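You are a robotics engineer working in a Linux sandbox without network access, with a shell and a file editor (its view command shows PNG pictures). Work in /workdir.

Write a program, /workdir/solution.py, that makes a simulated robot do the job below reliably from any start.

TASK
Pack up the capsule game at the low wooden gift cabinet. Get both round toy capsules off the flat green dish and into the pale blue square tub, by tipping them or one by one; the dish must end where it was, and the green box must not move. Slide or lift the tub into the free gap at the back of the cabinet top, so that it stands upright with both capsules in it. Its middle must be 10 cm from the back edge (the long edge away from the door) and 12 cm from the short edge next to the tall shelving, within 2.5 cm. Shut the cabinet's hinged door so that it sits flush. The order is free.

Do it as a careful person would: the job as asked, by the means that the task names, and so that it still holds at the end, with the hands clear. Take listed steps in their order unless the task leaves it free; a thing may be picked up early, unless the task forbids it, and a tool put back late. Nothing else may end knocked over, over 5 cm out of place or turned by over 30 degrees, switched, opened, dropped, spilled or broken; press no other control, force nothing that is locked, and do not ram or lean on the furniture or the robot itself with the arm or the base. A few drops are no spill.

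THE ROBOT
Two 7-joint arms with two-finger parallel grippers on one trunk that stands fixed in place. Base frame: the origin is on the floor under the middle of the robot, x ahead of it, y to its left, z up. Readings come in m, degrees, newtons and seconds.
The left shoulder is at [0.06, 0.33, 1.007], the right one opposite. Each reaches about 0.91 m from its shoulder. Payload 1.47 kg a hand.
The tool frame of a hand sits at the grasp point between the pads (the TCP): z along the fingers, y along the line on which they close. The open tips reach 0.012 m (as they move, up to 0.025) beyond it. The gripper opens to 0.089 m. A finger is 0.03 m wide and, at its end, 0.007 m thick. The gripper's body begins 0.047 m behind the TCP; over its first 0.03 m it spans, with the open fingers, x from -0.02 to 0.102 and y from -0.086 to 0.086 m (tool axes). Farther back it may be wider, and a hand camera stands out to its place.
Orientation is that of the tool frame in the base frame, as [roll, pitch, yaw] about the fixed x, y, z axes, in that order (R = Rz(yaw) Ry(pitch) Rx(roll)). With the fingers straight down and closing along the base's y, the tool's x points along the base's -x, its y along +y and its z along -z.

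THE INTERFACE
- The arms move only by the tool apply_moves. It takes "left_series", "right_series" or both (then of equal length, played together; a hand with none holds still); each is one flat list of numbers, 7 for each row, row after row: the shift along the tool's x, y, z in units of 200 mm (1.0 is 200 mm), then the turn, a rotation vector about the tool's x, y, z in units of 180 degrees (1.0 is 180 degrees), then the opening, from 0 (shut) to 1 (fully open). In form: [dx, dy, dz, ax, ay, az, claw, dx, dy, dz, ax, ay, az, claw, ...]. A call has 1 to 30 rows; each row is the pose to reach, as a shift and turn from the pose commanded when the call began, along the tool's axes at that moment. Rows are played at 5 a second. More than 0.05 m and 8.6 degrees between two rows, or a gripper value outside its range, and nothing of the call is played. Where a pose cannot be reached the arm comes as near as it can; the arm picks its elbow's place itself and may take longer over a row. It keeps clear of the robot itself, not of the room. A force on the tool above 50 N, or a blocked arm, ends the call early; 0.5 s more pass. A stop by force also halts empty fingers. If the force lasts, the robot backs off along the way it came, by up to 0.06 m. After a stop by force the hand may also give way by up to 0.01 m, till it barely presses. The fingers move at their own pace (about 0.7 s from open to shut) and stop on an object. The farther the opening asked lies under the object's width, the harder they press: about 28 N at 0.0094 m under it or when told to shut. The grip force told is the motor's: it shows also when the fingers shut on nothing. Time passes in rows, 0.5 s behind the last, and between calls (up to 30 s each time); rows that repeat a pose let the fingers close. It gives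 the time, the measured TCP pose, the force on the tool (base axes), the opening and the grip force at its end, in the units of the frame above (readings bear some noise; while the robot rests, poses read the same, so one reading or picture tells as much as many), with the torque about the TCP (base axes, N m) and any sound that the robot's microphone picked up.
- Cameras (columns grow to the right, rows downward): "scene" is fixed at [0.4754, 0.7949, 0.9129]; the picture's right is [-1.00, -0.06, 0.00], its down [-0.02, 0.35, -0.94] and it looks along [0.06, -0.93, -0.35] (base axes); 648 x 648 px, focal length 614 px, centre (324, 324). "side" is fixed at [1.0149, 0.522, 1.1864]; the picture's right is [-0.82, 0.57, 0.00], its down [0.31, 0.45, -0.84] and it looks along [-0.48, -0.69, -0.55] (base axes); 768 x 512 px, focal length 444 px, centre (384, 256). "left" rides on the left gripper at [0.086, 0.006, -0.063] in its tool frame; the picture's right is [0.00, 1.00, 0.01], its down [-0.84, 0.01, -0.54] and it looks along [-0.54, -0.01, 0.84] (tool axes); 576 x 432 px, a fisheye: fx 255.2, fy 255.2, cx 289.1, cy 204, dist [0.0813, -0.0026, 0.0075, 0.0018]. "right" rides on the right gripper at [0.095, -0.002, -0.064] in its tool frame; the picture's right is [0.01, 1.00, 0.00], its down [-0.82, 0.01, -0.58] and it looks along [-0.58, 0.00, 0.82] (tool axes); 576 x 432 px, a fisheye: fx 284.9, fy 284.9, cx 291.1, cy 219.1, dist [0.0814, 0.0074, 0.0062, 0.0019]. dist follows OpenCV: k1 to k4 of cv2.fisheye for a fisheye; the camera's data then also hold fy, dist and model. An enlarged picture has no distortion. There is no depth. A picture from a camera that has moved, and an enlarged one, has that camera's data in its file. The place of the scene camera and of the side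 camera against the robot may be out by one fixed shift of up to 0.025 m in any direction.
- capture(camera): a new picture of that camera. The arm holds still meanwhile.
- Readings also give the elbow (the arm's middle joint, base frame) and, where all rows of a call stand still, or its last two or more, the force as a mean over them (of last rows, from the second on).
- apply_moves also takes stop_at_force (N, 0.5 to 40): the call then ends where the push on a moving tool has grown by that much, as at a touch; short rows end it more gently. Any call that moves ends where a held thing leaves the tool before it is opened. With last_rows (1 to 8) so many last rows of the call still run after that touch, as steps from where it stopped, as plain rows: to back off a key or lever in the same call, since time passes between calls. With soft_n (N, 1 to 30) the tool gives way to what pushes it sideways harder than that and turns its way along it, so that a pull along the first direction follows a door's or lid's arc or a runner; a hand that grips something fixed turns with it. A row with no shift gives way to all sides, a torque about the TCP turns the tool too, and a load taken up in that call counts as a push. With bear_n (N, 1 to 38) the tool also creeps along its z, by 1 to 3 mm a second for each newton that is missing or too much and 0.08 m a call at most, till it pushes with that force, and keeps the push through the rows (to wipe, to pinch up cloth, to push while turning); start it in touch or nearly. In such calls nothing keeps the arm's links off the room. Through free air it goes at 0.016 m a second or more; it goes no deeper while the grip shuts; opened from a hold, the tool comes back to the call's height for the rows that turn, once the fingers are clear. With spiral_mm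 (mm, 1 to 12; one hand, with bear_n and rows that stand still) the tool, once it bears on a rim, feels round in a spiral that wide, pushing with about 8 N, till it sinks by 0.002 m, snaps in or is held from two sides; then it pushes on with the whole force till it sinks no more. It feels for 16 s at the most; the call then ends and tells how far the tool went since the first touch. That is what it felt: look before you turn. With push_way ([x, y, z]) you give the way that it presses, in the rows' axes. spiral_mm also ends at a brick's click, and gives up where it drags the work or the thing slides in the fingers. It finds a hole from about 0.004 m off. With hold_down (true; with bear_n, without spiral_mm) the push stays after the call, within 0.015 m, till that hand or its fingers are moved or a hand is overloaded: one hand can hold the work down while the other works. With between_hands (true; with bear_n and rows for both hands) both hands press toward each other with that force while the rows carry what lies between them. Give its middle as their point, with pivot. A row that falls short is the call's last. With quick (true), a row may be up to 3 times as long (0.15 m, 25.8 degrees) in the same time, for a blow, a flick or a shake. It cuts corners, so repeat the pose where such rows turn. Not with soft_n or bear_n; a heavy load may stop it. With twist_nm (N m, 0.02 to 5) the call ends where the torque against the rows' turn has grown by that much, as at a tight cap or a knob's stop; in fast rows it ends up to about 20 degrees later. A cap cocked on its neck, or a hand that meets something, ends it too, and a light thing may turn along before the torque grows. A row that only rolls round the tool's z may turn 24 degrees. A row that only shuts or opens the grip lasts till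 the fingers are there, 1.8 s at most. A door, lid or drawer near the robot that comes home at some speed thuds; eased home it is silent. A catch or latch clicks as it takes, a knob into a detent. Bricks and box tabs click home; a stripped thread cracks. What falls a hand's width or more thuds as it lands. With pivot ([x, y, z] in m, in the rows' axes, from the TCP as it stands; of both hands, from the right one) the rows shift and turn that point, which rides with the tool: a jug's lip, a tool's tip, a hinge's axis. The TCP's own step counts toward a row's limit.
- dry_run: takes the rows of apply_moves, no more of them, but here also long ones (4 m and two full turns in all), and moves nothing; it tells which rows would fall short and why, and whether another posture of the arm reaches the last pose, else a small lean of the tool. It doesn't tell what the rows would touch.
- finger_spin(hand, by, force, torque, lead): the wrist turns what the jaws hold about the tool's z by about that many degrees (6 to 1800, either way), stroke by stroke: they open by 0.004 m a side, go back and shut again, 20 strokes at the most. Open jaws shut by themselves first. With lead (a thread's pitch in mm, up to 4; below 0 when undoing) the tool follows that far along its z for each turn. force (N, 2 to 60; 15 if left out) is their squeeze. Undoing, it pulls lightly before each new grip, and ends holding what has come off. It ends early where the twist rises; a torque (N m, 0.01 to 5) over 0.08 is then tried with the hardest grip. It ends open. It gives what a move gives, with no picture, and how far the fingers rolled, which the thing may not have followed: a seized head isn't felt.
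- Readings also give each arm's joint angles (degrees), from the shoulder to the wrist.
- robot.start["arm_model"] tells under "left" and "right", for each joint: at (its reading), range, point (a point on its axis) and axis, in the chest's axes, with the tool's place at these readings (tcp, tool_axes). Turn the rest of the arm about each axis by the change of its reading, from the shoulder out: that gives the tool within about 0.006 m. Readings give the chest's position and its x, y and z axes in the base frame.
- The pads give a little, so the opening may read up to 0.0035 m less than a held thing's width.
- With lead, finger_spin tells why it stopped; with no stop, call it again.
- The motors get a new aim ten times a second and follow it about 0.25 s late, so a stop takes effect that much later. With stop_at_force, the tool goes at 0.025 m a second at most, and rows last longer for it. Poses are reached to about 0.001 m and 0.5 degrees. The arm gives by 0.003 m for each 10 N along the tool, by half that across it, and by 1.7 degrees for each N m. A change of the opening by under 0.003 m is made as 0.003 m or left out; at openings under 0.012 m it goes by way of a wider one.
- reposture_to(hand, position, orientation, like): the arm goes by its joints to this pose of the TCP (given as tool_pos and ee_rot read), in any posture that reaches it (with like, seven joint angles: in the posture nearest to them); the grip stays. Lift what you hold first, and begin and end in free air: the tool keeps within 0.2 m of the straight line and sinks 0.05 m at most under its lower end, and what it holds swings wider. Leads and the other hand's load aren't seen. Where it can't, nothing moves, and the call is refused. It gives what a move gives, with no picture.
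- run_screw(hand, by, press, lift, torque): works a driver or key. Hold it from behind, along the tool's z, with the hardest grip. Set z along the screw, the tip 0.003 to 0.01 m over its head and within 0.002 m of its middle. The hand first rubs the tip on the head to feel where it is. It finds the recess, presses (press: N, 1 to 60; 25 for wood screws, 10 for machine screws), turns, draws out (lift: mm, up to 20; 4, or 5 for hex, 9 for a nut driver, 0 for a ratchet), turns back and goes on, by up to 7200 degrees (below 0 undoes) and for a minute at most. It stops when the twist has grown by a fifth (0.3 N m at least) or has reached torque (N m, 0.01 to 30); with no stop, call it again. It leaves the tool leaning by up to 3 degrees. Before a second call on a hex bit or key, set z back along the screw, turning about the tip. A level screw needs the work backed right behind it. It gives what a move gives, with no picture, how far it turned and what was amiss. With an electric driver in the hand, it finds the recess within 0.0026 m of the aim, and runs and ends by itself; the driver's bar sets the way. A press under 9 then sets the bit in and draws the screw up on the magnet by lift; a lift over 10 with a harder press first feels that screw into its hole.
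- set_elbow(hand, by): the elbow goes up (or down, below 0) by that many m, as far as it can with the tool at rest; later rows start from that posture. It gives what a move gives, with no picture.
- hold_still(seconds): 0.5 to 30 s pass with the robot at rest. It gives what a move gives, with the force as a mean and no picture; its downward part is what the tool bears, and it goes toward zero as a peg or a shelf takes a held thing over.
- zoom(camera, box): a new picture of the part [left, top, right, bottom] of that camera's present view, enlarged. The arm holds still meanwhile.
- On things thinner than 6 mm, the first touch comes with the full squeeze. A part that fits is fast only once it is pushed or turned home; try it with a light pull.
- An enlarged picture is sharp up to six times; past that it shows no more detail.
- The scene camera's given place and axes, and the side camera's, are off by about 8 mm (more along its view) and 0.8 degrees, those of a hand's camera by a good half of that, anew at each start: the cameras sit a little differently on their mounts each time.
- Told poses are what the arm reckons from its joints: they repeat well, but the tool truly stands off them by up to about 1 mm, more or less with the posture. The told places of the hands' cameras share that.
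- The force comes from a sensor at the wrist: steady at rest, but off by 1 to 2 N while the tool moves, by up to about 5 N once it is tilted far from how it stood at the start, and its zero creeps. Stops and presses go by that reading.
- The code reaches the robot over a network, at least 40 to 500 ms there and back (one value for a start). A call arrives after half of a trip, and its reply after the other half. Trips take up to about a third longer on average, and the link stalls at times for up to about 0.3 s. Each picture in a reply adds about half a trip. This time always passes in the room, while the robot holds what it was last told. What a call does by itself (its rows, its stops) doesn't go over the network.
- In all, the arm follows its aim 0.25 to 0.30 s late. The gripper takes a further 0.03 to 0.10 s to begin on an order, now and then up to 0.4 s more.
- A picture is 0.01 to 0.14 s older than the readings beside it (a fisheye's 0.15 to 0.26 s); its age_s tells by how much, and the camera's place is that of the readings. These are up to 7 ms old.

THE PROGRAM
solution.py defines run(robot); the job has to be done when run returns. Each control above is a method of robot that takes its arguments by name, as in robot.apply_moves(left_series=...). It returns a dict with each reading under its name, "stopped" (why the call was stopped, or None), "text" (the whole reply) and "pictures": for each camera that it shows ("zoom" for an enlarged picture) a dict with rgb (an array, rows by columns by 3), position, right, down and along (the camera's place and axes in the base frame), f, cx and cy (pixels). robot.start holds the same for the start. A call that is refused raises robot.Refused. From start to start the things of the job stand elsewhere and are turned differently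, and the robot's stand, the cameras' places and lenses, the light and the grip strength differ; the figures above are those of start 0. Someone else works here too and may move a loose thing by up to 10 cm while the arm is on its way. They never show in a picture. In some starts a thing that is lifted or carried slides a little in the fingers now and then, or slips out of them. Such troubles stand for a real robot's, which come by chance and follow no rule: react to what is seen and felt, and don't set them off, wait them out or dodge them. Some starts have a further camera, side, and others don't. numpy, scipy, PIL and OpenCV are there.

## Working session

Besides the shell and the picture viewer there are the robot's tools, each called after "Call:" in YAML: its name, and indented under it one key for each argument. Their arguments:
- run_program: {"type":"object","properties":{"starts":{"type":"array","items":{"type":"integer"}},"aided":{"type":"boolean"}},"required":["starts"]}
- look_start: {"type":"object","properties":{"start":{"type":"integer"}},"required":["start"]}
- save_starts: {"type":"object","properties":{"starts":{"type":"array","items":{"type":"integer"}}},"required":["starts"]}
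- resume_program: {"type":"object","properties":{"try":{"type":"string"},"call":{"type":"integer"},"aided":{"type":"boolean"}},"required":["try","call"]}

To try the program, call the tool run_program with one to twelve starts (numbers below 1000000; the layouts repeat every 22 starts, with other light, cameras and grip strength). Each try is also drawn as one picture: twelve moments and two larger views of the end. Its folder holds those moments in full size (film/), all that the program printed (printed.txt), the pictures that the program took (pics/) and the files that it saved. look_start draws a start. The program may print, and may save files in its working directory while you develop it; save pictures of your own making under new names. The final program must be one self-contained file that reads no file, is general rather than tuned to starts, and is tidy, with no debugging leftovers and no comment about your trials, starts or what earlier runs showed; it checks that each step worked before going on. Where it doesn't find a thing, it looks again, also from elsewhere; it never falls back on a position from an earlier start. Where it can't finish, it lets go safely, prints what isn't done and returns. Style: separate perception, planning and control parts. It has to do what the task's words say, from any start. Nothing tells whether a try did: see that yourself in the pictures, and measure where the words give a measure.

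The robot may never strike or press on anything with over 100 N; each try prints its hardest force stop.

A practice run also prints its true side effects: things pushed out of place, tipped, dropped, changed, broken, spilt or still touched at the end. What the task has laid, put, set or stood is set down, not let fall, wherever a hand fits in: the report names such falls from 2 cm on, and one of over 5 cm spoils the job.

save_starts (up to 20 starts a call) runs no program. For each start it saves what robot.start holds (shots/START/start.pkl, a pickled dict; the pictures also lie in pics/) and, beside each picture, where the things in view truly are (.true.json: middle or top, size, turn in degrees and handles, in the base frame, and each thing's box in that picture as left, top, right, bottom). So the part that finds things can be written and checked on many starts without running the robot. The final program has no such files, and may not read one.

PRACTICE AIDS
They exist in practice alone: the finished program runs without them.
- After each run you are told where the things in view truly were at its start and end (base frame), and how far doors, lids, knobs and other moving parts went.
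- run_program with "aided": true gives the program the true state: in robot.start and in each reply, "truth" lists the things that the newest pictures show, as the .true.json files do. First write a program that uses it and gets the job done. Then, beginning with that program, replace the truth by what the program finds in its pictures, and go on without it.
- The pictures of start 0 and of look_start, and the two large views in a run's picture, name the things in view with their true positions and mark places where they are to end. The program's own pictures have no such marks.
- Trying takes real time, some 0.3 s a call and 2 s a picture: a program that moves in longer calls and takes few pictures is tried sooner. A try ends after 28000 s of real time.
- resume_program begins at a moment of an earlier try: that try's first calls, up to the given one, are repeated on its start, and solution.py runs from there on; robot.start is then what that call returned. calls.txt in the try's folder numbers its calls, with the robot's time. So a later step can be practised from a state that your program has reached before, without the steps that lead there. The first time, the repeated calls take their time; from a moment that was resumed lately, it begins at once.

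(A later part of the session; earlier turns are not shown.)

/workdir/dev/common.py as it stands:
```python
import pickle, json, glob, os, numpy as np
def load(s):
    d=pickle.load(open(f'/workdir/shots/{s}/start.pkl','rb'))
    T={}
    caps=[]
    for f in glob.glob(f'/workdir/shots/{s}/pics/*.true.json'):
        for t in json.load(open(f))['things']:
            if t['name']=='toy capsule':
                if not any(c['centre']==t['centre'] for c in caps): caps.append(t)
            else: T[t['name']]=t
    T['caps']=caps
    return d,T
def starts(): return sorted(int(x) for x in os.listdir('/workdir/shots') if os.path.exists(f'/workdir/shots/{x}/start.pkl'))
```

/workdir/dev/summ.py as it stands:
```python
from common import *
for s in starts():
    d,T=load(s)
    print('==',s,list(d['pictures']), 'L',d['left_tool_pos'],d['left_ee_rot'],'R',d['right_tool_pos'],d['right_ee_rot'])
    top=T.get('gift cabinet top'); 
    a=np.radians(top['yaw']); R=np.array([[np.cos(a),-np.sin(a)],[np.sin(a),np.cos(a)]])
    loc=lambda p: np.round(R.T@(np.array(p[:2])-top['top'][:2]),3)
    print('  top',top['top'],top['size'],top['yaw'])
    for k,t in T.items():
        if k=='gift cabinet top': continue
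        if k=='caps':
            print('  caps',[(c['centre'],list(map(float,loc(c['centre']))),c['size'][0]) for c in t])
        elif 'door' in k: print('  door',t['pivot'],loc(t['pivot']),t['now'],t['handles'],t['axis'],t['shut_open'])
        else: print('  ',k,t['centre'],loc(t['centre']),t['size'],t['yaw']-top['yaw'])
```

```bash
cd /workdir/dev; python3 summ.py | grep "==" | tail -16; cat > mont.py <<'E'
from common import *
import cv2,sys
def mont(cam,ss,out,cols=3):
    ims=[]
    for s in ss:
        d,T=load(s)
        im=d['pictures'][cam]['rgb'][:,:,::-1].copy()
        cv2.putText(im,str(s),(5,25),0,0.8,(0,0,255),2)
        ims.append(im)
    h=max(i.shape[0] for i in ims);w=max(i.shape[1] for i in ims)
    ims=[cv2.copyMakeBorder(i,0,h-i.shape[0],0,w-i.shape[1],0) for i in ims]
    cv2.imwrite(out,np.vstack([np.hstack(ims[i:i+cols]) for i in range(0,len(ims),cols)]))
mont('right',[1,2,3,5,8,11,19,22,24],'m_right.png')
mont('scene',[1,2,3,5,8,11],'m_scene.png')
mont('side',[1,2,3,5,8,11],'m_side.png',2)
for s in starts():
    d,T=load(s)
    print(s,[(c,p['rgb'].shape[:2],p['f'],p.get('model'),np.round(p['position'],2).tolist() if c[0]=='s' else '') for c,p in d['pictures'].items()])
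E
python3 mont.py
```

```text
== 23 ['scene', 'right', 'left', 'side'] L [0.4916, -0.0642, 0.9476] [180.0, -0.1, 179.9] R [0.3982, -0.4319, 0.9071] [180.0, 0.1, -179.9]
== 24 ['scene', 'right', 'left', 'side'] L [0.4975, 0.0599, 0.9439] [-180.0, -0.1, -179.8] R [0.5054, -0.3787, 0.9351] [-179.9, 0.0, -180.0]
== 25 ['scene', 'right', 'left', 'side'] L [0.4627, -0.0107, 0.9537] [180.0, 0.0, 180.0] R [0.4334, -0.4084, 1.007] [180.0, 0.0, 180.0]
== 26 ['scene', 'right', 'left', 'side'] L [0.5325, -0.0361, 0.9353] [179.9, 0.0, -180.0] R [0.4537, -0.4733, 1.0151] [180.0, 0.0, -179.9]
== 27 ['scene', 'right', 'left', 'side'] L [0.5231, 0.0864, 0.9726] [-180.0, 0.0, -180.0] R [0.2703, -0.6715, 0.9207] [180.0, 0.1, 179.8]
== 29 ['scene', 'right', 'left', 'side'] L [0.4619, 0.0262, 0.959] [-180.0, 0.0, -180.0] R [0.4114, -0.4987, 0.935] [-179.9, 0.1, -180.0]
== 30 ['scene', 'right', 'left', 'side'] L [0.5029, -0.0049, 0.9582] [180.0, 0.0, 180.0] R [0.4207, -0.4056, 1.0191] [179.9, -0.1, 179.9]
== 31 ['scene', 'right', 'left', 'side'] L [0.5223, 0.0117, 1.0001] [-180.0, 0.0, 179.9] R [0.3704, -0.434, 0.93] [180.0, 0.0, -180.0]
== 32 ['scene', 'right', 'left', 'side'] L [0.5865, 0.0921, 0.9177] [-180.0, 0.1, 179.9] R [0.4695, -0.3612, 0.9681] [180.0, 0.1, 180.0]
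== 33 ['scene', 'right', 'left', 'side'] L [0.4601, 0.0506, 0.9603] [180.0, 0.0, 179.9] R [0.4228, -0.2983, 1.0198] [180.0, 0.0, 179.9]
== 34 ['scene', 'right', 'left', 'side'] L [0.4631, 0.005, 0.9067] [-180.0, 0.0, 180.0] R [0.3885, -0.3063, 0.9831] [180.0, 0.0, 180.0]
== 35 ['scene', 'right', 'left', 'side'] L [0.4567, -0.0742, 1.0061] [180.0, 0.0, 179.9] R [0.1861, -0.7101, 0.9329] [180.0, 0.0, 180.0]
== 36 ['scene', 'right', 'left', 'side'] L [0.5307, 0.0618, 0.9419] [-180.0, 0.0, 180.0] R [0.4312, -0.315, 0.9955] [-179.9, 0.2, -179.9]
== 37 ['scene', 'right', 'left', 'side'] L [0.4625, -0.0259, 0.9631] [180.0, -0.1, -179.9] R [0.4017, -0.4746, 0.9238] [-180.0, 0.1, -179.9]
== 38 ['scene', 'right', 'left', 'side'] L [0.4524, 0.1002, 0.973] [-180.0, 0.0, -179.9] R [0.5179, -0.3854, 0.9057] [180.0, 0.1, -180.0]
== 39 ['scene', 'right', 'left', 'side'] L [0.4995, -0.0345, 0.9125] [-180.0, 0.0, -180.0] R [0.4514, -0.4502, 1.0016] [180.0, 0.0, 180.0]
0 [('scene', (648, 648), 614.0, None, [0.48, 0.79, 0.91]), ('right', (432, 576), 284.9, 'fisheye', ''), ('left', (432, 576), 255.2, 'fisheye', ''), ('side', (512, 768), 443.8, None, [1.01, 0.52, 1.19])]
1 [('scene', (648, 648), 531.2, None, [0.62, 0.89, 1.0]), ('right', (432, 576), 279.0, 'fisheye', ''), ('left', (432, 576), 270.9, 'fisheye', ''), ('side', (512, 768), 561.1, None, [1.24, 0.24, 1.4])]
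2 [('scene', (648, 648), 406.0, None, [1.15, 0.66, 1.08]), ('right', (432, 576), 278.6, 'fisheye', ''), ('left', (432, 576), 275.7, 'fisheye', ''), ('side', (512, 768), 703.4, None, [1.52, 0.18, 2.18])]
3 [('scene', (648, 648), 767.0, None, [0.25, 1.35, 1.01]), ('right', (432, 576), 269.0, 'fisheye', ''), ('left', (432, 576), 287.3, 'fisheye', ''), ('side', (512, 768), 394.9, None, [0.77, 0.66, 1.47])]
4 [('scene', (648, 648), 528.6, None, [0.51, 0.94, 1.04]), ('right', (432, 576), 269.5, 'fisheye', ''), ('left', (432, 576), 260.0, 'fisheye', ''), ('side', (512, 768), 588.6, None, [1.22, 0.95, 1.38])]
5 [('scene', (648, 648), 890.2, None, [0.25, 2.28, 1.07]), ('right', (432, 576), 259.9, 'fisheye', ''), ('left', (432, 576), 283.6, 'fisheye', ''), ('side', (512, 768), 468.4, None, [0.96, 0.49, 1.53])]
7 [('scene', (648, 648), 552.8, None, [0.57, 1.0, 0.87]), ('right', (432, 576), 271.9, 'fisheye', ''), ('left', (432, 576), 264.4, 'fisheye', ''), ('side', (512, 768), 441.9, None, [1.07, 0.49, 1.41])]
8 [('scene', (648, 648), 538.4, None, [0.68, 1.04, 0.87]), ('right', (432, 576), 254.9, 'fisheye', ''), ('left', (432, 576), 276.2, 'fisheye', ''), ('side', (512, 768), 467.3, None, [1.17, 0.62, 1.26])]
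9 [('scene', (648, 648), 564.2, None, [0.33, 0.94, 0.9]), ('right', (432, 576), 277.2, 'fisheye', ''), ('left', (432, 576), 266.3, 'fisheye', ''), ('side', (512, 768), 544.7, None, [1.24, 0.36, 1.36])]
10 [('scene', (648, 648), 513.2, None, [0.5, 1.0, 1.04]), ('right', (432, 576), 251.7, 'fisheye', ''), ('left', (432, 576), 276.8, 'fisheye', ''), ('side', (512, 768), 516.3, None, [1.28, 0.42, 1.27])]
11 [('scene', (648, 648), 502.1, None, [0.72, 1.01, 1.03]), ('right', (432, 576), 260.8, 'fisheye', ''), ('left', (432, 576), 259.7, 'fisheye', ''), ('side', (512, 768), 658.2, None, [1.4, 0.87, 1.37])]
12 [('scene', (648, 648), 804.9, None, [-0.01, 1.28, 0.97]), ('right', (432, 576), 288.3, 'fisheye', ''), ('left', (432, 576), 271.0, 'fisheye', ''), ('side', (512, 768), 703.4, None, [1.3, 0.83, 2.1])]
13 [('scene', (648, 648), 755.4, None, [0.86, 1.13, 1.09]), ('right', (432, 576), 267.3, 'fisheye', ''), ('left', (432, 576), 254.1, 'fisheye', ''), ('side', (512, 768), 703.4, None, [1.32, 0.1, 1.82])]
14 [('scene', (648, 648), 890.2, None, [0.87, 1.67, 1.22]), ('right', (432, 576), 266.4, 'fisheye', ''), ('left', (432, 576), 280.3, 'fisheye', ''), ('side', (512, 768), 395.4, None, [0.74, 0.81, 1.29])]
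15 [('scene', (648, 648), 548.3, None, [0.39, 0.96, 0.97]), ('right', (432, 576), 259.1, 'fisheye', ''), ('left', (432, 576), 289.3, 'fisheye', ''), ('side', (512, 768), 494.1, None, [1.17, 0.55, 1.32])]
16 [('scene', (648, 648), 496.3, None, [0.78, 0.94, 1.08]), ('right', (432, 576), 252.2, 'fisheye', ''), ('left', (432, 576), 248.5, 'fisheye', ''), ('side', (512, 768), 479.4, None, [1.28, 0.28, 1.37])]
17 [('scene', (648, 648), 547.5, None, [0.54, 0.99, 0.88]), ('right', (432, 576), 292.1, 'fisheye', ''), ('left', (432, 576), 271.0, 'fisheye', ''), ('side', (512, 768), 566.9, None, [1.2, 0.88, 1.48])]
18 [('scene', (648, 648), 546.9, None, [0.55, 0.87, 1.01]), ('right', (432, 576), 256.3, 'fisheye', ''), ('left', (432, 576), 268.9, 'fisheye', ''), ('side', (512, 768), 502.6, None, [1.22, 0.07, 1.44])]
19 [('scene', (648, 648), 835.5, None, [0.17, 1.24, 0.92]), ('right', (432, 576), 282.1, 'fisheye', ''), ('left', (432, 576), 254.3, 'fisheye', ''), ('side', (512, 768), 629.1, None, [1.37, 0.4, 1.64])]
20 [('scene', (648, 648), 552.9, None, [0.57, 0.96, 0.86]), ('right', (432, 576), 258.2, 'fisheye', ''), ('left', (432, 576), 261.8, 'fisheye', ''), ('side', (512, 768), 397.2, None, [0.87, 0.58, 1.43])]
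21 [('scene', (648, 648), 506.7, None, [0.79, 0.91, 0.89]), ('right', (432, 576), 268.7, 'fisheye', ''), ('left', (432, 576), 269.3, 'fisheye', ''), ('side', (512, 768), 703.4, None, [1.52, 0.22, 2.17])]
22 [('scene', (648, 648), 751.5, None, [0.78, 1.05, 1.1]), ('right', (432, 576), 253.2, 'fisheye', ''), ('left', (432, 576), 293.3, 'fisheye', ''), ('side', (512, 768), 448.0, None, [1.17, 0.17, 1.35])]
23 [('scene', (648, 648), 510.0, None, [0.4, 0.85, 1.08]), ('right', (432, 576), 293.5, 'fisheye', ''), ('left', (432, 576), 268.8, 'fisheye', ''), ('side', (512, 768), 578.4, None, [1.05, 1.01, 1.37])]
24 [('scene', (648, 648), 469.0, None, [0.92, 0.88, 1.02]), ('right', (432, 576), 285.4, 'fisheye', ''), ('left', (432, 576), 277.6, 'fisheye', ''), ('side', (512, 768), 525.6, None, [1.34, 0.4, 1.19])]
25 [('scene', (648, 648), 506.3, None, [0.58, 0.99, 1.08]), ('right', (432, 576), 265.2, 'fisheye', ''), ('left', (432, 576), 286.1, 'fisheye', ''), ('side', (512, 768), 457.1, None, [1.24, 0.22, 1.44])]
26 [('scene', (648, 648), 522.4, None, [0.68, 0.9, 1.09]), ('right', (432, 576), 286.4, 'fisheye', ''), ('left', (432, 576), 279.2, 'fisheye', ''), ('side', (512, 768), 524.1, None, [1.26, 0.28, 1.36])]
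27 [('scene', (648, 648), 481.0, None, [0.7, 0.95, 1.09]), ('right', (432, 576), 243.3, 'fisheye', ''), ('left', (432, 576), 249.3, 'fisheye', ''), ('side', (512, 768), 672.0, None, [1.34, 0.85, 2.06])]
29 [('scene', (648, 648), 725.7, None, [0.53, 1.29, 1.13]), ('right', (432, 576), 255.5, 'fisheye', ''), ('left', (432, 576), 268.2, 'fisheye', ''), ('side', (512, 768), 429.7, None, [1.02, 0.66, 1.3])]
30 [('scene', (648, 648), 461.6, None, [0.91, 0.91, 1.07]), ('right', (432, 576), 273.5, 'fisheye', ''), ('left', (432, 576), 261.3, 'fisheye', ''), ('side', (512, 768), 675.8, None, [1.52, 0.53, 1.53])]
31 [('scene', (648, 648), 554.1, None, [0.29, 0.91, 0.96]), ('right', (432, 576), 290.2, 'fisheye', ''), ('left', (432, 576), 261.1, 'fisheye', ''), ('side', (512, 768), 428.7, None, [0.89, 0.75, 1.25])]
32 [('scene', (648, 648), 588.1, None, [0.27, 1.02, 0.87]), ('right', (432, 576), 289.9, 'fisheye', ''), ('left', (432, 576), 296.7, 'fisheye', ''), ('side', (512, 768), 568.2, None, [1.09, 0.88, 1.62])]
33 [('scene', (648, 648), 890.2, None, [0.43, 1.81, 0.98]), ('right', (432, 576), 274.6, 'fisheye', ''), ('left', (432, 576), 254.6, 'fisheye', ''), ('side', (512, 768), 542.1, None, [0.96, 0.77, 1.79])]
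34 [('scene', (648, 648), 546.2, None, [0.29, 1.0, 0.95]), ('right', (432, 576), 286.1, 'fisheye', ''), ('left', (432, 576), 279.8, 'fisheye', ''), ('side', (512, 768), 382.2, None, [0.64, 0.79, 1.38])]
35 [('scene', (648, 648), 514.7, None, [0.84, 0.7, 1.12]), ('right', (432, 576), 258.0, 'fisheye', ''), ('left', (432, 576), 292.2, 'fisheye', ''), ('side', (512, 768), 691.9, None, [1.36, 0.64, 2.06])]
36 [('scene', (648, 648), 890.2, None, [0.71, 2.18, 1.35]), ('right', (432, 576), 272.8, 'fisheye', ''), ('left', (432, 576), 258.4, 'fisheye', ''), ('side', (512, 768), 665.0, None, [1.34, 0.25, 1.79])]
37 [('scene', (648, 648), 554.8, None, [0.47, 0.99, 0.91]), ('right', (432, 576), 264.4, 'fisheye', ''), ('left', (432, 576), 261.1, 'fisheye', ''), ('side', (512, 768), 698.5, None, [1.34, 0.54, 1.71])]
38 [('scene', (648, 648), 722.0, None, [0.53, 1.34, 1.1]), ('right', (432, 576), 264.9, 'fisheye', ''), ('left', (432, 576), 249.1, 'fisheye', ''), ('side', (512, 768), 568.7, None, [1.25, 0.39, 1.35])]
39 [('scene', (648, 648), 558.4, None, [0.41, 0.99, 0.88]), ('right', (432, 576), 268.1, 'fisheye', ''), ('left', (432, 576), 280.8, 'fisheye', ''), ('side', (512, 768), 410.4, None, [0.93, 0.61, 1.39])]
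```

View /workdir/dev/m_right.png

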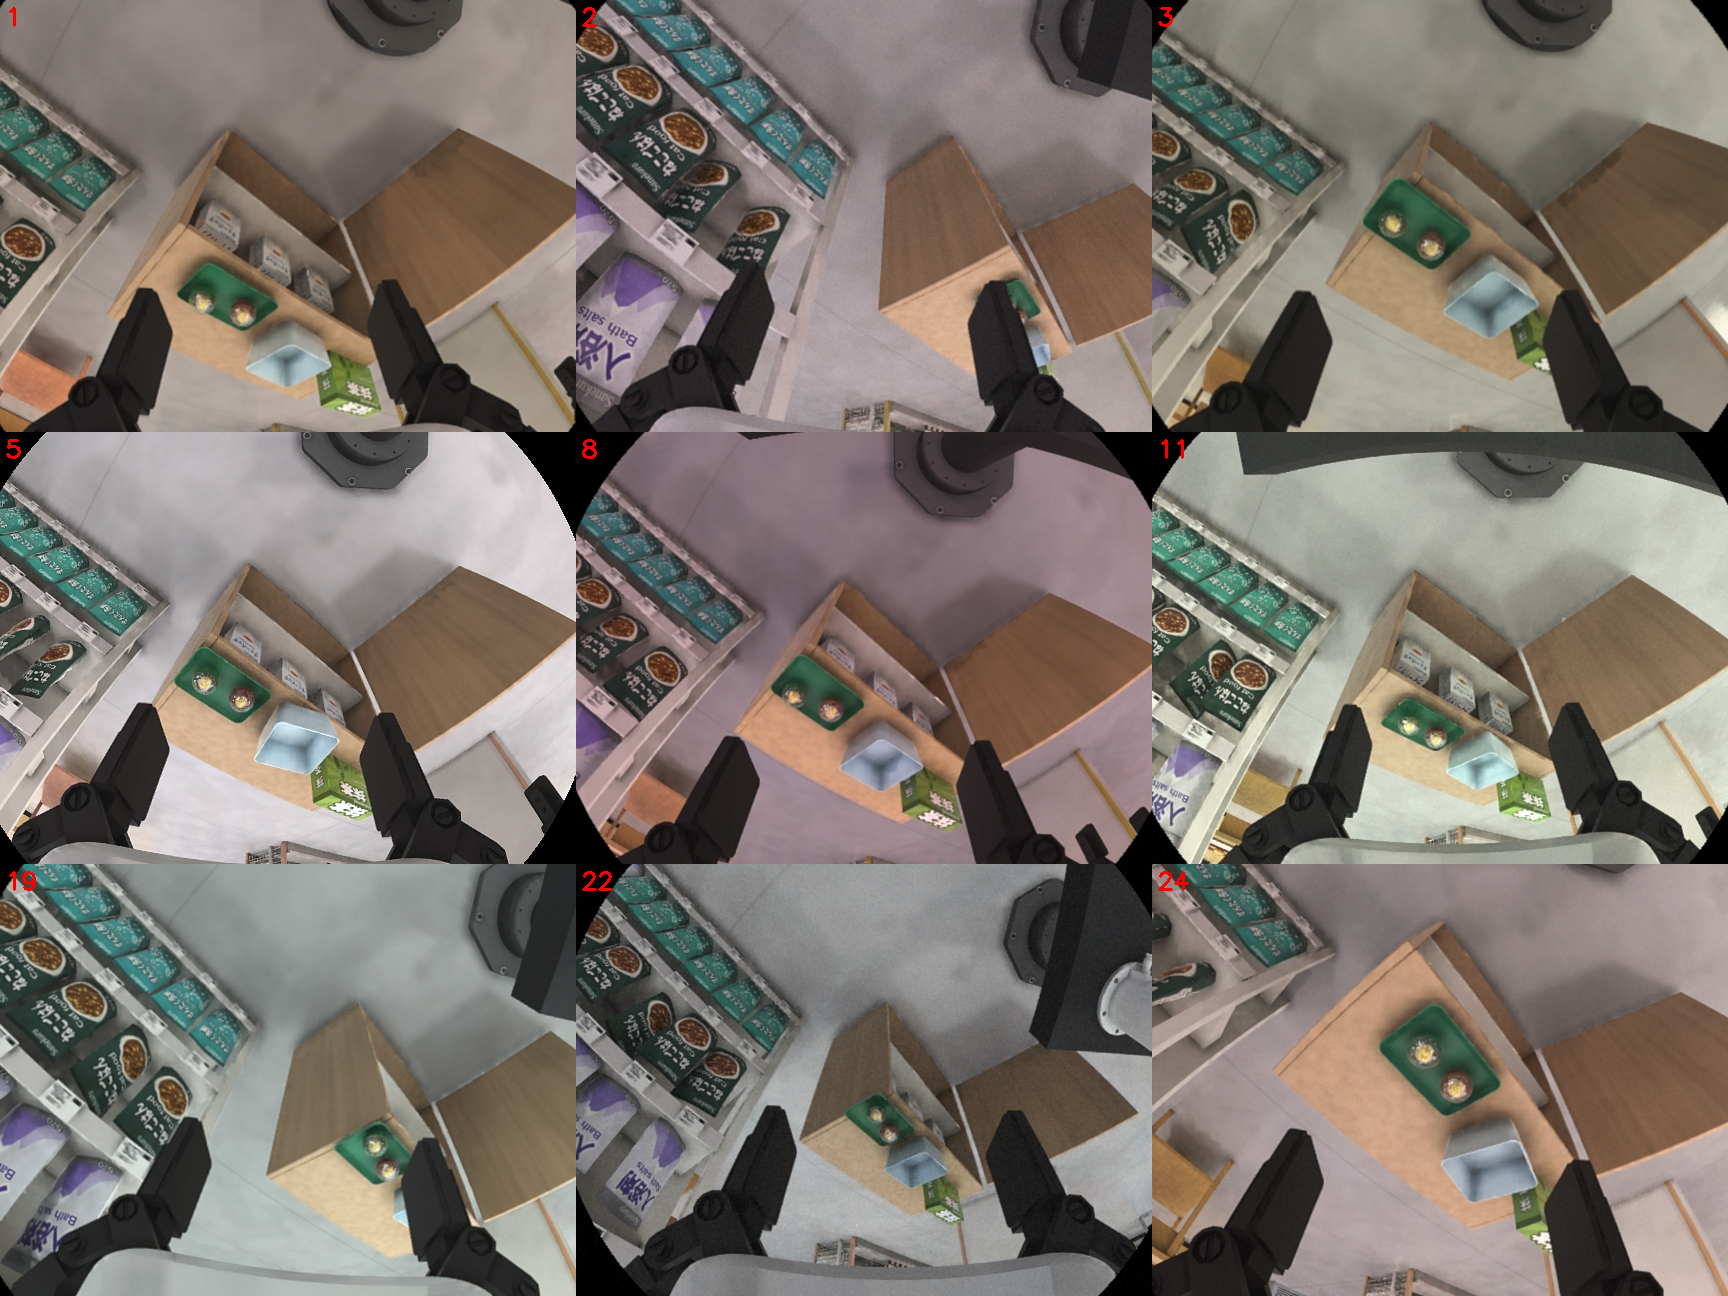

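View /workdir/dev/m_scene.png

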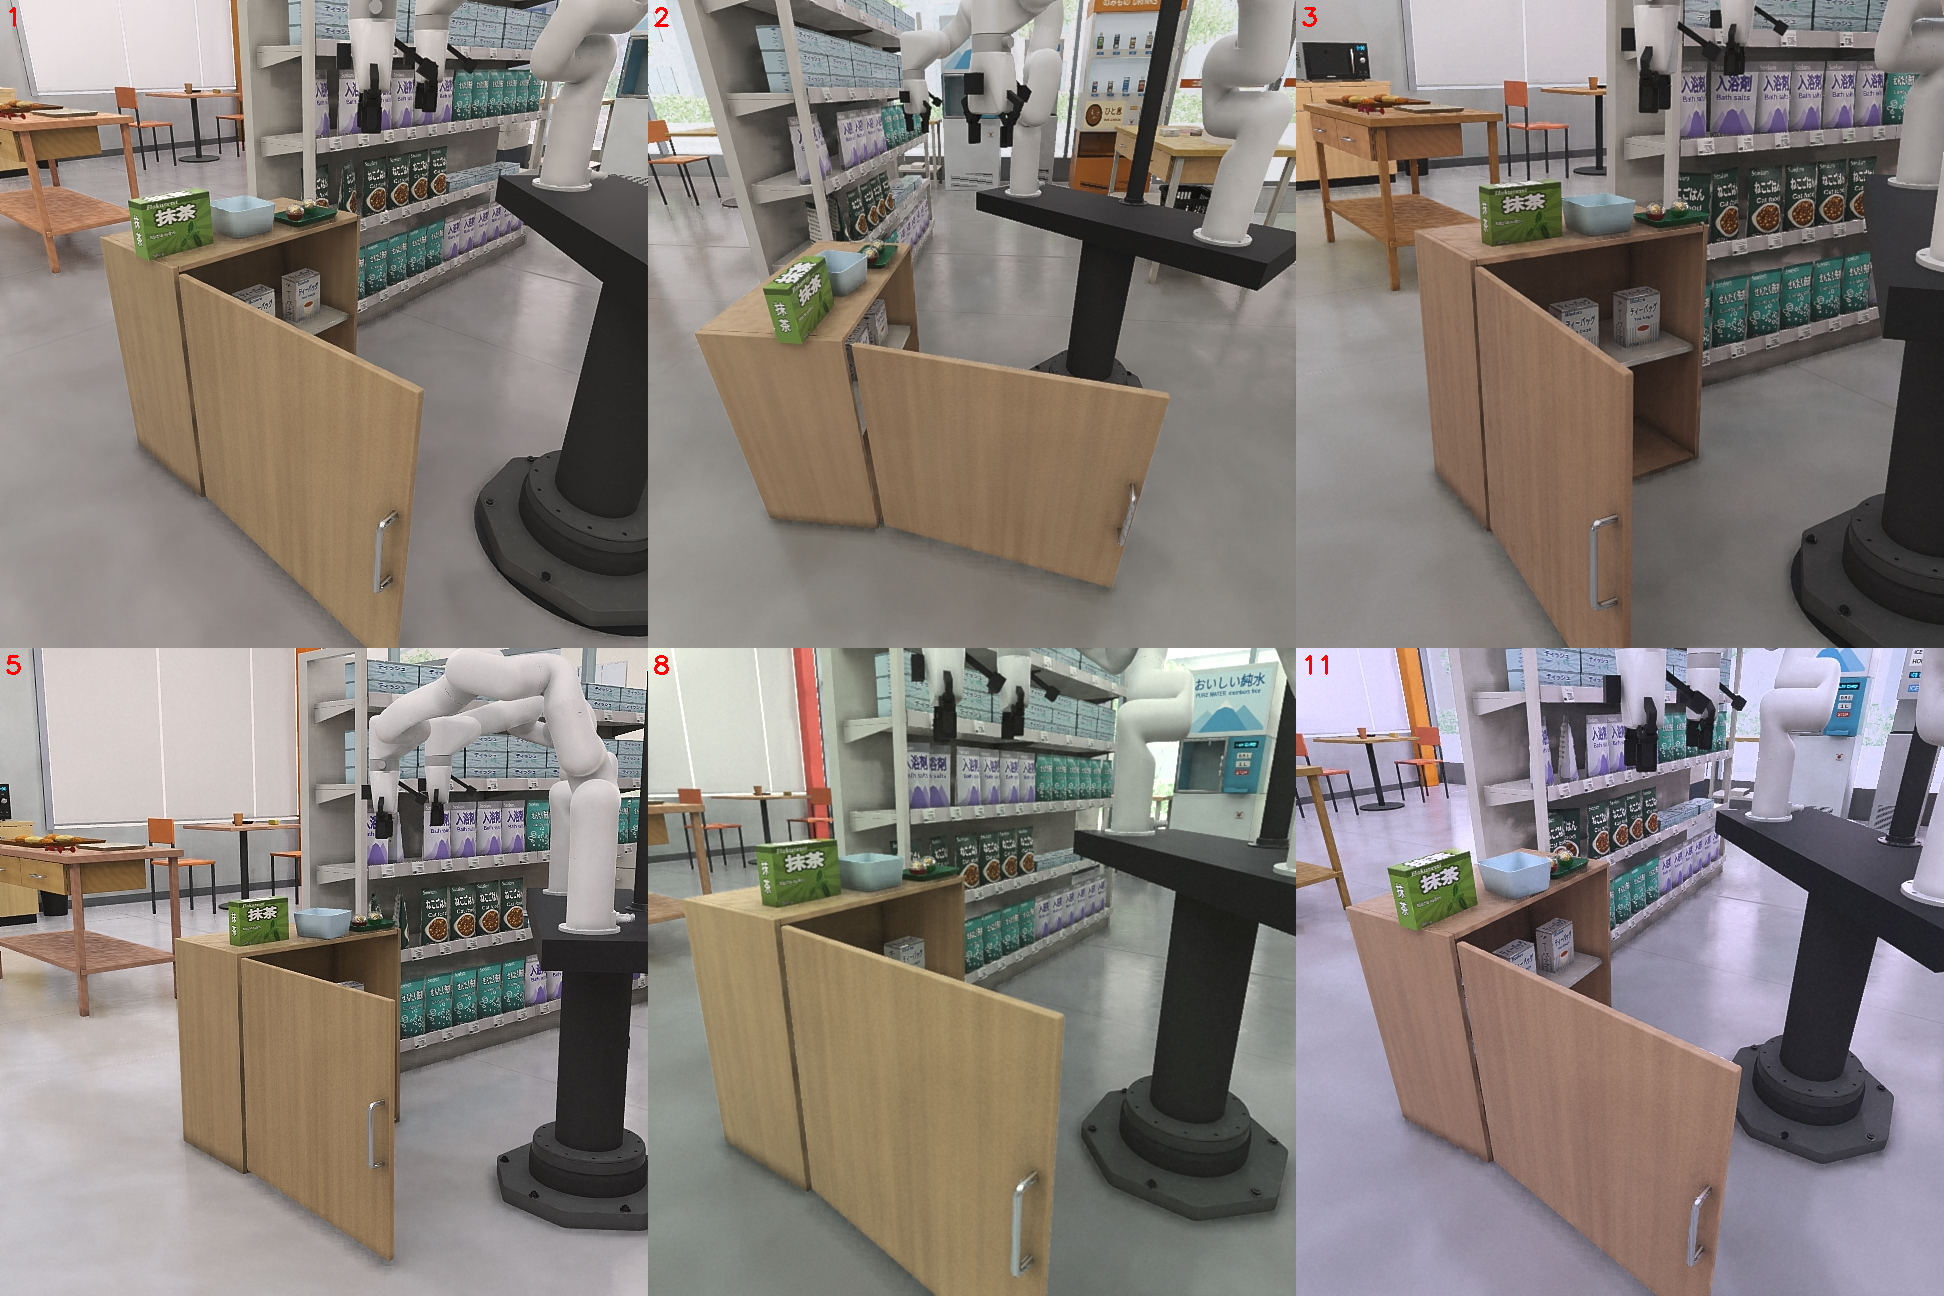

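```bash
cd /workdir/dev; python3 -c "
from common import *
for s in starts()[:24]:
    d,T=load(s); print(s,d['left_joint angles'],d['right_joint angles'], T.get('matcha wafers box',{}).get('centre'))
"
cat > /workdir/solution.py <<'E'
import numpy as np, pickle
from scipy.spatial.transform import Rotation as Rot
UP=np.array([0,0,1.])
def unit(a): return np.array([np.cos(a),np.sin(a),0.])
def orient(heading, lean=0., toward=None):
    x=unit(heading); z=-UP
    R=np.column_stack([x,np.cross(z,x),z])
    t=unit(heading if toward is None else toward)
    return Rot.from_rotvec(np.cross(z,t)*lean).as_matrix()@R
class Arm:
    def __init__(s,robot,side,st): s.robot=robot; s.side=side; s.st=st; s.open=1.
    def get(s,k): return s.st[s.side+'_'+k]
    @property
    def p(s): return np.array(s.get('tool_pos'))
    @property
    def R(s): return Rot.from_euler('xyz',s.get('ee_rot'),degrees=True).as_matrix()
    def log(s,r,tag):
        s.st.update(r)
        extra=[l for l in r['text'].split('\n') if not l.startswith(('left_','right_','chest','t:','truth'))]
        print(tag,s.side,r['t'],s.get('tool_pos'),'F',s.get('force'),'w',s.get('gripper_width'),s.get('grasp_force'),'q',s.get('joint angles'),r['stopped'],list(r.get('pictures',{})),' | '.join(extra)[:300])
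    def path(s,poses,width=None,step=0.04,tag='',**kw):
        if width is not None: s.open=min(1,width/0.089)
        pts=[];p,R=s.p,s.R
        for q,Q in poses:
            rv=Rot.from_matrix(R.T@Q).as_rotvec()
            n=int(max(1,np.ceil(np.linalg.norm(q-p)/step),np.ceil(np.degrees(np.linalg.norm(rv))/7.5)))
            pts+=[(p+(q-p)*i/n,R@Rot.from_rotvec(rv*i/n).as_matrix()) for i in range(1,n+1)]
            p,R=q,Q
        for i in range(0,len(pts),30):
            p,R=s.p,s.R
            rows=[]
            for q,Q in pts[i:i+30]:
                rows+=list(R.T@(q-p)/0.2)+list(Rot.from_matrix(R.T@Q).as_rotvec()/np.pi)+[s.open]
            r=s.robot.apply_moves(**{s.side+'_series':[float(x) for x in rows]},**kw)
            s.log(r,tag)
            if r['stopped']: break
        return r
    def move(s,p,R=None,**kw): return s.path([(np.array(p,float),s.R if R is None else R)],**kw)
    def grip(s,w): return s.move(s.p,width=w,tag='grip')
    def look(s,cam,heading,lean=35):
        R=orient(heading,np.radians(lean))
        s.move(cam-R@np.array([0.095,0,-0.064]),R,tag='look')
        return s.snap()
    def snap(s):
        r=s.robot.capture(camera=s.side); upd(r); return r
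T={}
def upd(r):
    caps=[t for t in r.get('truth',[]) if t['name']=='toy capsule']
    for t in r.get('truth',[]): T[t['name']]=t
    if caps: T['caps']=caps
    print('   truth',[(t['name'][-7:],t.get('centre'),t.get('yaw'),t.get('tilt'),t.get('now')) for t in r.get('truth',[]) if t['name'] in('toy capsule','ice tub','gift cabinet door','takings dish')])
def run(robot):
    st=dict(robot.start); upd(robot.start)
    L=Arm(robot,'left',st); R=Arm(robot,'right',st)
    r=robot.reposture_to(hand='left',position=[0.45,0.40,0.95],orientation=[180,0,0],like=[0,0,0,120,0,70,0]); L.log(r,'rep')
    r=robot.reposture_to(hand='right',position=[0.5,-0.38,1.0],orientation=[180,0,0],like=[0,0,0,120,0,70,0]); R.log(r,'rep')
    r=R.look(np.array([0.62,-0.35,1.15]),np.radians(-20))
    print(r.keys())
    top=T['gift cabinet top']; yaw=np.radians(top['yaw']); c=np.array(top['top']); u=unit(yaw); v=unit(yaw+np.pi/2)
    W=lambda a,b,h: c+a*u+b*v+h*UP
    hv=yaw+np.pi/2
    R.look(W(-0.08,-0.16,0.38),hv)
    R.look(W(0.2,-0.14,0.30),hv)
    r=robot.zoom(camera='right',box=[190,110,390,260]); print({k:(x if k!='rgb' else x.shape) for k,x in r['pictures']['zoom'].items()})
    # touch the top with shut and with open fingers
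    Q=orient(hv,np.radians(0))
    R.move(W(0.22,0.03,0.1),Q,width=0)
    R.move(W(0.22,0.03,0.04),Q)
    R.move(W(0.22,0.03,0.0),Q,step=0.003,stop_at_force=3,tag='touch shut'); print('h',R.p[2]-c[2])
    R.move(W(0.22,0.03,0.04),Q,width=0.048); R.grip(0.048)
    R.move(W(0.22,0.03,0.0),Q,step=0.003,stop_at_force=3,tag='touch 48'); print('h',R.p[2]-c[2])
    R.move(W(0.22,0.03,0.04),Q,width=0.07); R.grip(0.07)
    R.move(W(0.22,0.03,0.0),Q,step=0.003,stop_at_force=3,tag='touch 70'); print('h',R.p[2]-c[2])
    R.move(W(0.22,0.03,0.18),Q,width=0.089)
    # tub
    tub=T['ice tub']; tc=np.array(tub['centre']); tc[2]=c[2]
    dy=(np.radians(tub['yaw'])-yaw+np.pi/4)%(np.pi/2)-np.pi/4
    Q=orient(hv+dy,np.radians(20))
    g=tc+unit(yaw+dy)*0.062+UP*0.068
    R.move(g+UP*0.09,Q); R.snap()
    R.grip(0.04)
    R.move(g,Q,step=0.02,tag='down'); R.snap()
    R.grip(0); R.snap()
    Q2=orient(hv,np.radians(20))
    lu=(tc-c)@u
    R.path([(W(lu+0.062+0.01,0.04,0.068),Q2),(W(0.242,0.06,0.068),Q2)],step=0.012,tag='slide'); R.snap()
    R.grip(0.03); R.move(R.p+UP*0.1); R.grip(0.089)
    R.look(W(0.2,-0.14,0.30),hv)
    for i,cap in enumerate(sorted(T['caps'],key=lambda t:np.array(t['centre'])@u)):
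        p=np.array(cap['centre']); Q=orient(yaw)
        R.move(p+UP*0.12,Q,width=0.089); R.snap()
        R.move(p+UP*0.06,Q,width=0.07);R.snap()
        R.move(p+UP*0.014,Q,step=0.01,stop_at_force=5)
        R.grip(0.04); R.snap()
        R.move(p+UP*0.1,Q,step=0.02)
        Q2=orient(yaw,np.radians(10),hv)
        R.move(W(0.18+(-0.024,0.026)[i],0.06,0.128),Q2,step=0.02); R.snap()
        R.move(W(0.18+(-0.024,0.026)[i],0.06,0.06),Q2,step=0.02)
        R.move(W(0.18+(-0.024,0.026)[i],0.06,0.03),Q2,step=0.003,stop_at_force=3,tag='set'); print('h',R.p[2]-c[2]); R.snap()
        R.grip(0.06); R.move(R.p+UP*0.12); R.grip(0.089); R.snap()
    R.look(W(0.2,-0.05,0.30),hv)
    r=robot.zoom(camera='right',box=[190,50,390,200])
    R.look(W(0.2,-0.25,0.35),hv)
    # door
    d=T['gift cabinet door']; h=np.array(d['pivot']); h[2]=c[2]
    def dp(a,r,off,z): return h+unit(yaw-a)*r+unit(yaw-a-np.pi/2)*off+UP*z
    a0=np.radians(d['now'])
    L.look(dp(a0,0.4,0.0,0.3),0.)
    Q=orient(0.,np.radians(10))
    L.move(dp(a0,0.48,0.06,0.1),Q,width=0); L.snap()
    L.move(dp(a0,0.48,0.06,-0.02),Q)
    for a1,a2 in((a0,np.radians(70)),(np.radians(70),np.radians(45))):
        L.path([(dp(a,0.48,0.012,-0.02),Q) for a in np.linspace(a1,a2,8)],step=0.02,tag='door'); L.snap()
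    L.move(dp(a2,0.48,0.04,-0.02)); L.move(L.p+UP*0.2); L.snap(); L.move([0.45,0.4,0.95])
    R.look(dp(a2,0.4,-0.1,0.3),0.)
    a0=np.radians(T['gift cabinet door']['now'])
    O=lambda a: orient(hv-a,np.radians(20))
    R.move(dp(a0,0.5,0.06,0.1),O(a0),width=0)
    R.move(dp(a0,0.5,0.06,-0.025),O(a0))
    R.path([(dp(a,0.5,0.02,-0.025),O(a)) for a in np.linspace(a0,np.radians(5),10)],step=0.02,tag='door'); R.snap()
    R.move(dp(0,0.5,0.0,-0.025),O(0),step=0.004,stop_at_force=10,tag='shut'); R.snap()
    R.move(dp(0,0.5,0.06,-0.025),O(0)); R.move(R.p+UP*0.2,width=0.089)
    R.look(W(0.15,-0.2,0.25),hv)
E
```

```text
0 [26.5, 28.9, 15.3, 87.4, -8.1, 64.8, -136.6] [-53.5, -37.1, 19.9, 150.2, 13.0, 65.9, 137.1] None
1 [27.0, 30.5, 15.4, 87.3, -8.6, 63.5, -135.8] [-70.3, -39.5, 50.9, 149.3, 33.7, 62.6, 136.3] None
2 [21.3, 20.5, 18.9, 91.0, -6.9, 69.7, -138.5] [-31.6, -13.1, -28.8, 133.4, -7.4, 58.2, 124.1] None
3 [1.8, 18.3, 30.9, 105.1, -10.7, 59.5, -143.2] [-68.4, -25.3, 55.9, 130.6, 22.9, 66.0, 155.1] None
4 [35.1, 16.1, 7.3, 106.2, -2.3, 57.9, -136.6] [-72.5, -22.7, 43.8, 126.3, 16.3, 71.2, 143.6] None
5 [9.7, 20.1, 25.7, 99.1, -9.6, 62.9, -141.5] [78.0, -43.8, -60.2, 136.8, -39.1, 73.0, -140.3] None
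7 [23.9, 8.7, 15.1, 107.9, -2.6, 63.7, -140.1] [-62.3, -16.6, 39.8, 126.6, 11.5, 66.8, 151.8] None
8 [14.8, 30.7, 24.8, 81.0, -13.1, 71.1, -139.2] [63.7, -47.4, -47.4, 140.6, -33.7, 78.0, -144.8] [0.864, -0.154, 0.689]
9 [9.1, 18.3, 24.6, 101.2, -8.5, 62.4, -143.4] [-65.7, -29.3, 41.9, 141.1, 21.7, 63.3, 142.2] None
10 [4.7, 10.0, 30.4, 105.2, -5.6, 66.2, -143.0] [-61.7, -20.4, 41.2, 125.8, 14.1, 70.4, 152.9] None
11 [-4.9, 8.8, 26.8, 111.9, -4.6, 60.3, -156.2] [54.4, -51.2, -30.8, 156.5, -24.8, 72.0, -138.0] None
12 [7.5, 20.2, 31.3, 89.9, -10.8, 72.9, -139.6] [-71.8, -16.9, 50.2, 126.7, 14.2, 64.9, 150.9] None
13 [40.5, 17.1, 4.4, 96.1, -1.5, 66.8, -134.9] [-69.7, -20.8, 43.3, 125.2, 14.9, 70.9, 146.7] None
14 [16.4, 3.7, 19.6, 109.7, -1.3, 66.9, -143.5] [81.8, -44.2, -66.6, 128.8, -41.1, 76.5, -145.5] None
15 [25.7, 10.0, 15.8, 98.3, -2.9, 72.1, -137.9] [-72.3, -20.0, 50.7, 130.4, 17.2, 63.5, 148.7] None
16 [-0.8, 9.4, 27.4, 115.0, -5.1, 56.8, -150.7] [-65.6, -21.2, 46.4, 127.8, 16.4, 68.0, 152.4] None
17 [25.3, 22.3, 16.1, 93.9, -6.7, 64.7, -136.9] [-66.1, -51.7, 39.3, 142.4, 30.1, 83.1, 136.9] None
18 [27.4, 12.9, 15.9, 99.1, -3.8, 68.4, -135.8] [-53.5, -20.0, 14.6, 128.5, 5.3, 70.9, 138.7] None
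19 [28.2, 14.2, 14.5, 104.1, -4.0, 62.1, -135.8] [-68.5, -12.0, -2.9, 132.9, -0.6, 59.1, 108.9] None
20 [31.0, 14.5, 13.5, 95.8, -3.6, 70.2, -134.7] [-62.3, -30.4, 31.3, 136.5, 16.1, 71.0, 139.9] None
21 [27.6, 9.7, 13.3, 100.3, -2.4, 70.3, -138.4] [-67.7, -19.8, 42.1, 126.0, 14.0, 69.6, 147.7] None
22 [35.7, 18.3, 11.3, 92.7, -3.8, 69.4, -132.3] [-87.4, -14.8, -1.3, 124.6, -0.3, 70.1, 91.5] None
23 [38.5, 23.1, 4.8, 89.8, -2.0, 67.2, -136.4] [-71.7, -29.7, 52.0, 144.6, 27.5, 57.8, 140.8] None
24 [6.1, 10.8, 27.4, 108.9, -5.5, 61.7, -144.2] [-92.5, 38.7, 98.9, 122.1, -41.0, 70.5, -155.1] None
```

Call:
run_program:
  starts: [4]
  aided: true

```text
start 4: the program ran to its end; ended at 182 s after 97 calls; force stops 0; side effects: none; picture: runs/003_start4/film.png
truly, at the start (base frame, m): toy capsule middle [0.574, -0.51, 0.652], turned 139.0 degrees; ice tub middle [0.722, -0.355, 0.659], turned 63.0 degrees; toy capsule middle [0.636, -0.449, 0.652], turned -147.0 degrees; gift cabinet top top [0.803, -0.387, 0.624], turned -131.0 degrees; gift cabinet door middle [0.674, 0.187, 0.32], turned to 100.0 degrees (shut 0.0, open 105.0); takings dish middle [0.597, -0.484, 0.634], turned -131.0 degrees
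truly, at the end (base frame, m): toy capsule middle [0.723, -0.588, 0.651], turned 113.0 degrees; ice tub middle [0.723, -0.56, 0.659], turned 49.0 degrees; toy capsule middle [0.745, -0.544, 0.652], turned -149.0 degrees; gift cabinet top top [0.803, -0.387, 0.624], turned -131.0 degrees; gift cabinet door middle [0.675, -0.275, 0.32], turned to -0.0 degrees (shut 0.0, open 105.0); takings dish middle [0.597, -0.484, 0.634], turned -131.0 degrees; matcha wafers box middle [0.868, -0.223, 0.684], turned -131.0 degrees; tea bags box middle [0.654, -0.495, 0.384], turned -131.0 degrees
truly, parts that move: gift cabinet door turns from 0 (shut) to 105 (open) degrees: 100 at the start, -0 to 100 on the way, -0 at the end
653, -0.0393, 0.7243] F [0.1, 0.3, 0.3] w 0.0 23.1 q [40.3, 27.1, 9.1, 124.9, -26.7, 45.5, 154.6] None [] right joints allow a turn about the tool's z of: [80.0, -350.0]
 right 166.7 [0.365, -0.0404, 0.5988] F [-0.3, 0.1, 0.2] w 0.0 22.4 q [44.9, 47.3, 2.7, 118.2, -33.5, 32.2, 161.5] None [] right joints allow a turn about the tool's z of: [80.0, -360.0]
door right 171.7 [0.4944, -0.3769, 0.5979] F [-0.1, 0.1, 0.2] w 0.0 23.0 q [41.1, 66.5, -49.9, 126.0, -66.6, -29.1, 131.3] None [] right joints allow a turn about the tool's z of: [250.0, -340.0] | heard: click
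   truth [('capsule', [0.723, -0.588, 0.651], 113.0, 39, None), ('ice tub', [0.723, -0.56, 0.659], 49.0, 0, None), ('capsule', [0.745, -0.544, 0.652], -149.0, 0, None), ('et door', [0.675, -0.275, 0.32], None, None, -0.0), ('gs dish', [0.597, -0.484, 0.634], -131.0, 0, None)]
shut right 175.9 [0.5213, -0.4035, 0.5989] F [-1.4, 0.5, 0.8] w 0.0 22.7 q [33.7, 67.4, -49.4, 118.8, -72.9, -29.8, 130.7] stopped in row 13 (right hand): the force on the tool changed by as much as was asked; the commanded pose now lies on the row's line, as far along as the tool got [] right joints allow a turn about the tool's z of: [260.0, -340.0] | stopped in row 13 (right hand): the force on the tool changed by as much as was asked; the commanded pose now lies on the row's line, as far along as the tool got
   truth [('capsule', [0.723, -0.588, 0.651], 113.0, 39, None), ('ice tub', [0.723, -0.56, 0.659], 49.0, 0, None), ('capsule', [0.745, -0.544, 0.652], -149.0, 0, None), ('et door', [0.675, -0.275, 0.32], None, None, -0.0), ('gs dish', [0.597, -0.484, 0.634], -131.0, 0, None)]
 right 177.8 [0.4943, -0.3822, 0.5989] F [-0.7, 0.3, 0.0] w 0.0 22.3 q [42.9, 69.5, -52.0, 128.0, -60.1, -34.0, 122.1] None [] right joints allow a turn about the tool's z of: [250.0, -330.0]
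 right 179.8 [0.4945, -0.3826, 0.7995] F [-0.1, 0.2, 0.5] w 0.0888 0.1 q [57.4, 49.3, -79.1, 125.6, -112.3, -40.5, 159.3] None [] right joints allow a turn about the tool's z of: [20.0, -360.0]
look right 181.4 [0.522, -0.3422, 0.7665] F [0.0, 0.3, 0.1] w 0.0888 0.1 q [68.9, 52.6, -74.8, 130.4, -101.0, -22.5, 162.0] None [] right joints allow a turn about the tool's z of: [10.0, -360.0]
   truth [('capsule', [0.723, -0.588, 0.651], 113.0, 39, None), ('ice tub', [0.723, -0.56, 0.659], 49.0, 0, None), ('capsule', [0.745, -0.544, 0.652], -149.0, 0, None), ('et door', [0.675, -0.275, 0.32], None, None, -0.0), ('gs dish', [0.597, -0.484, 0.634], -131.0, 0, None)]
```

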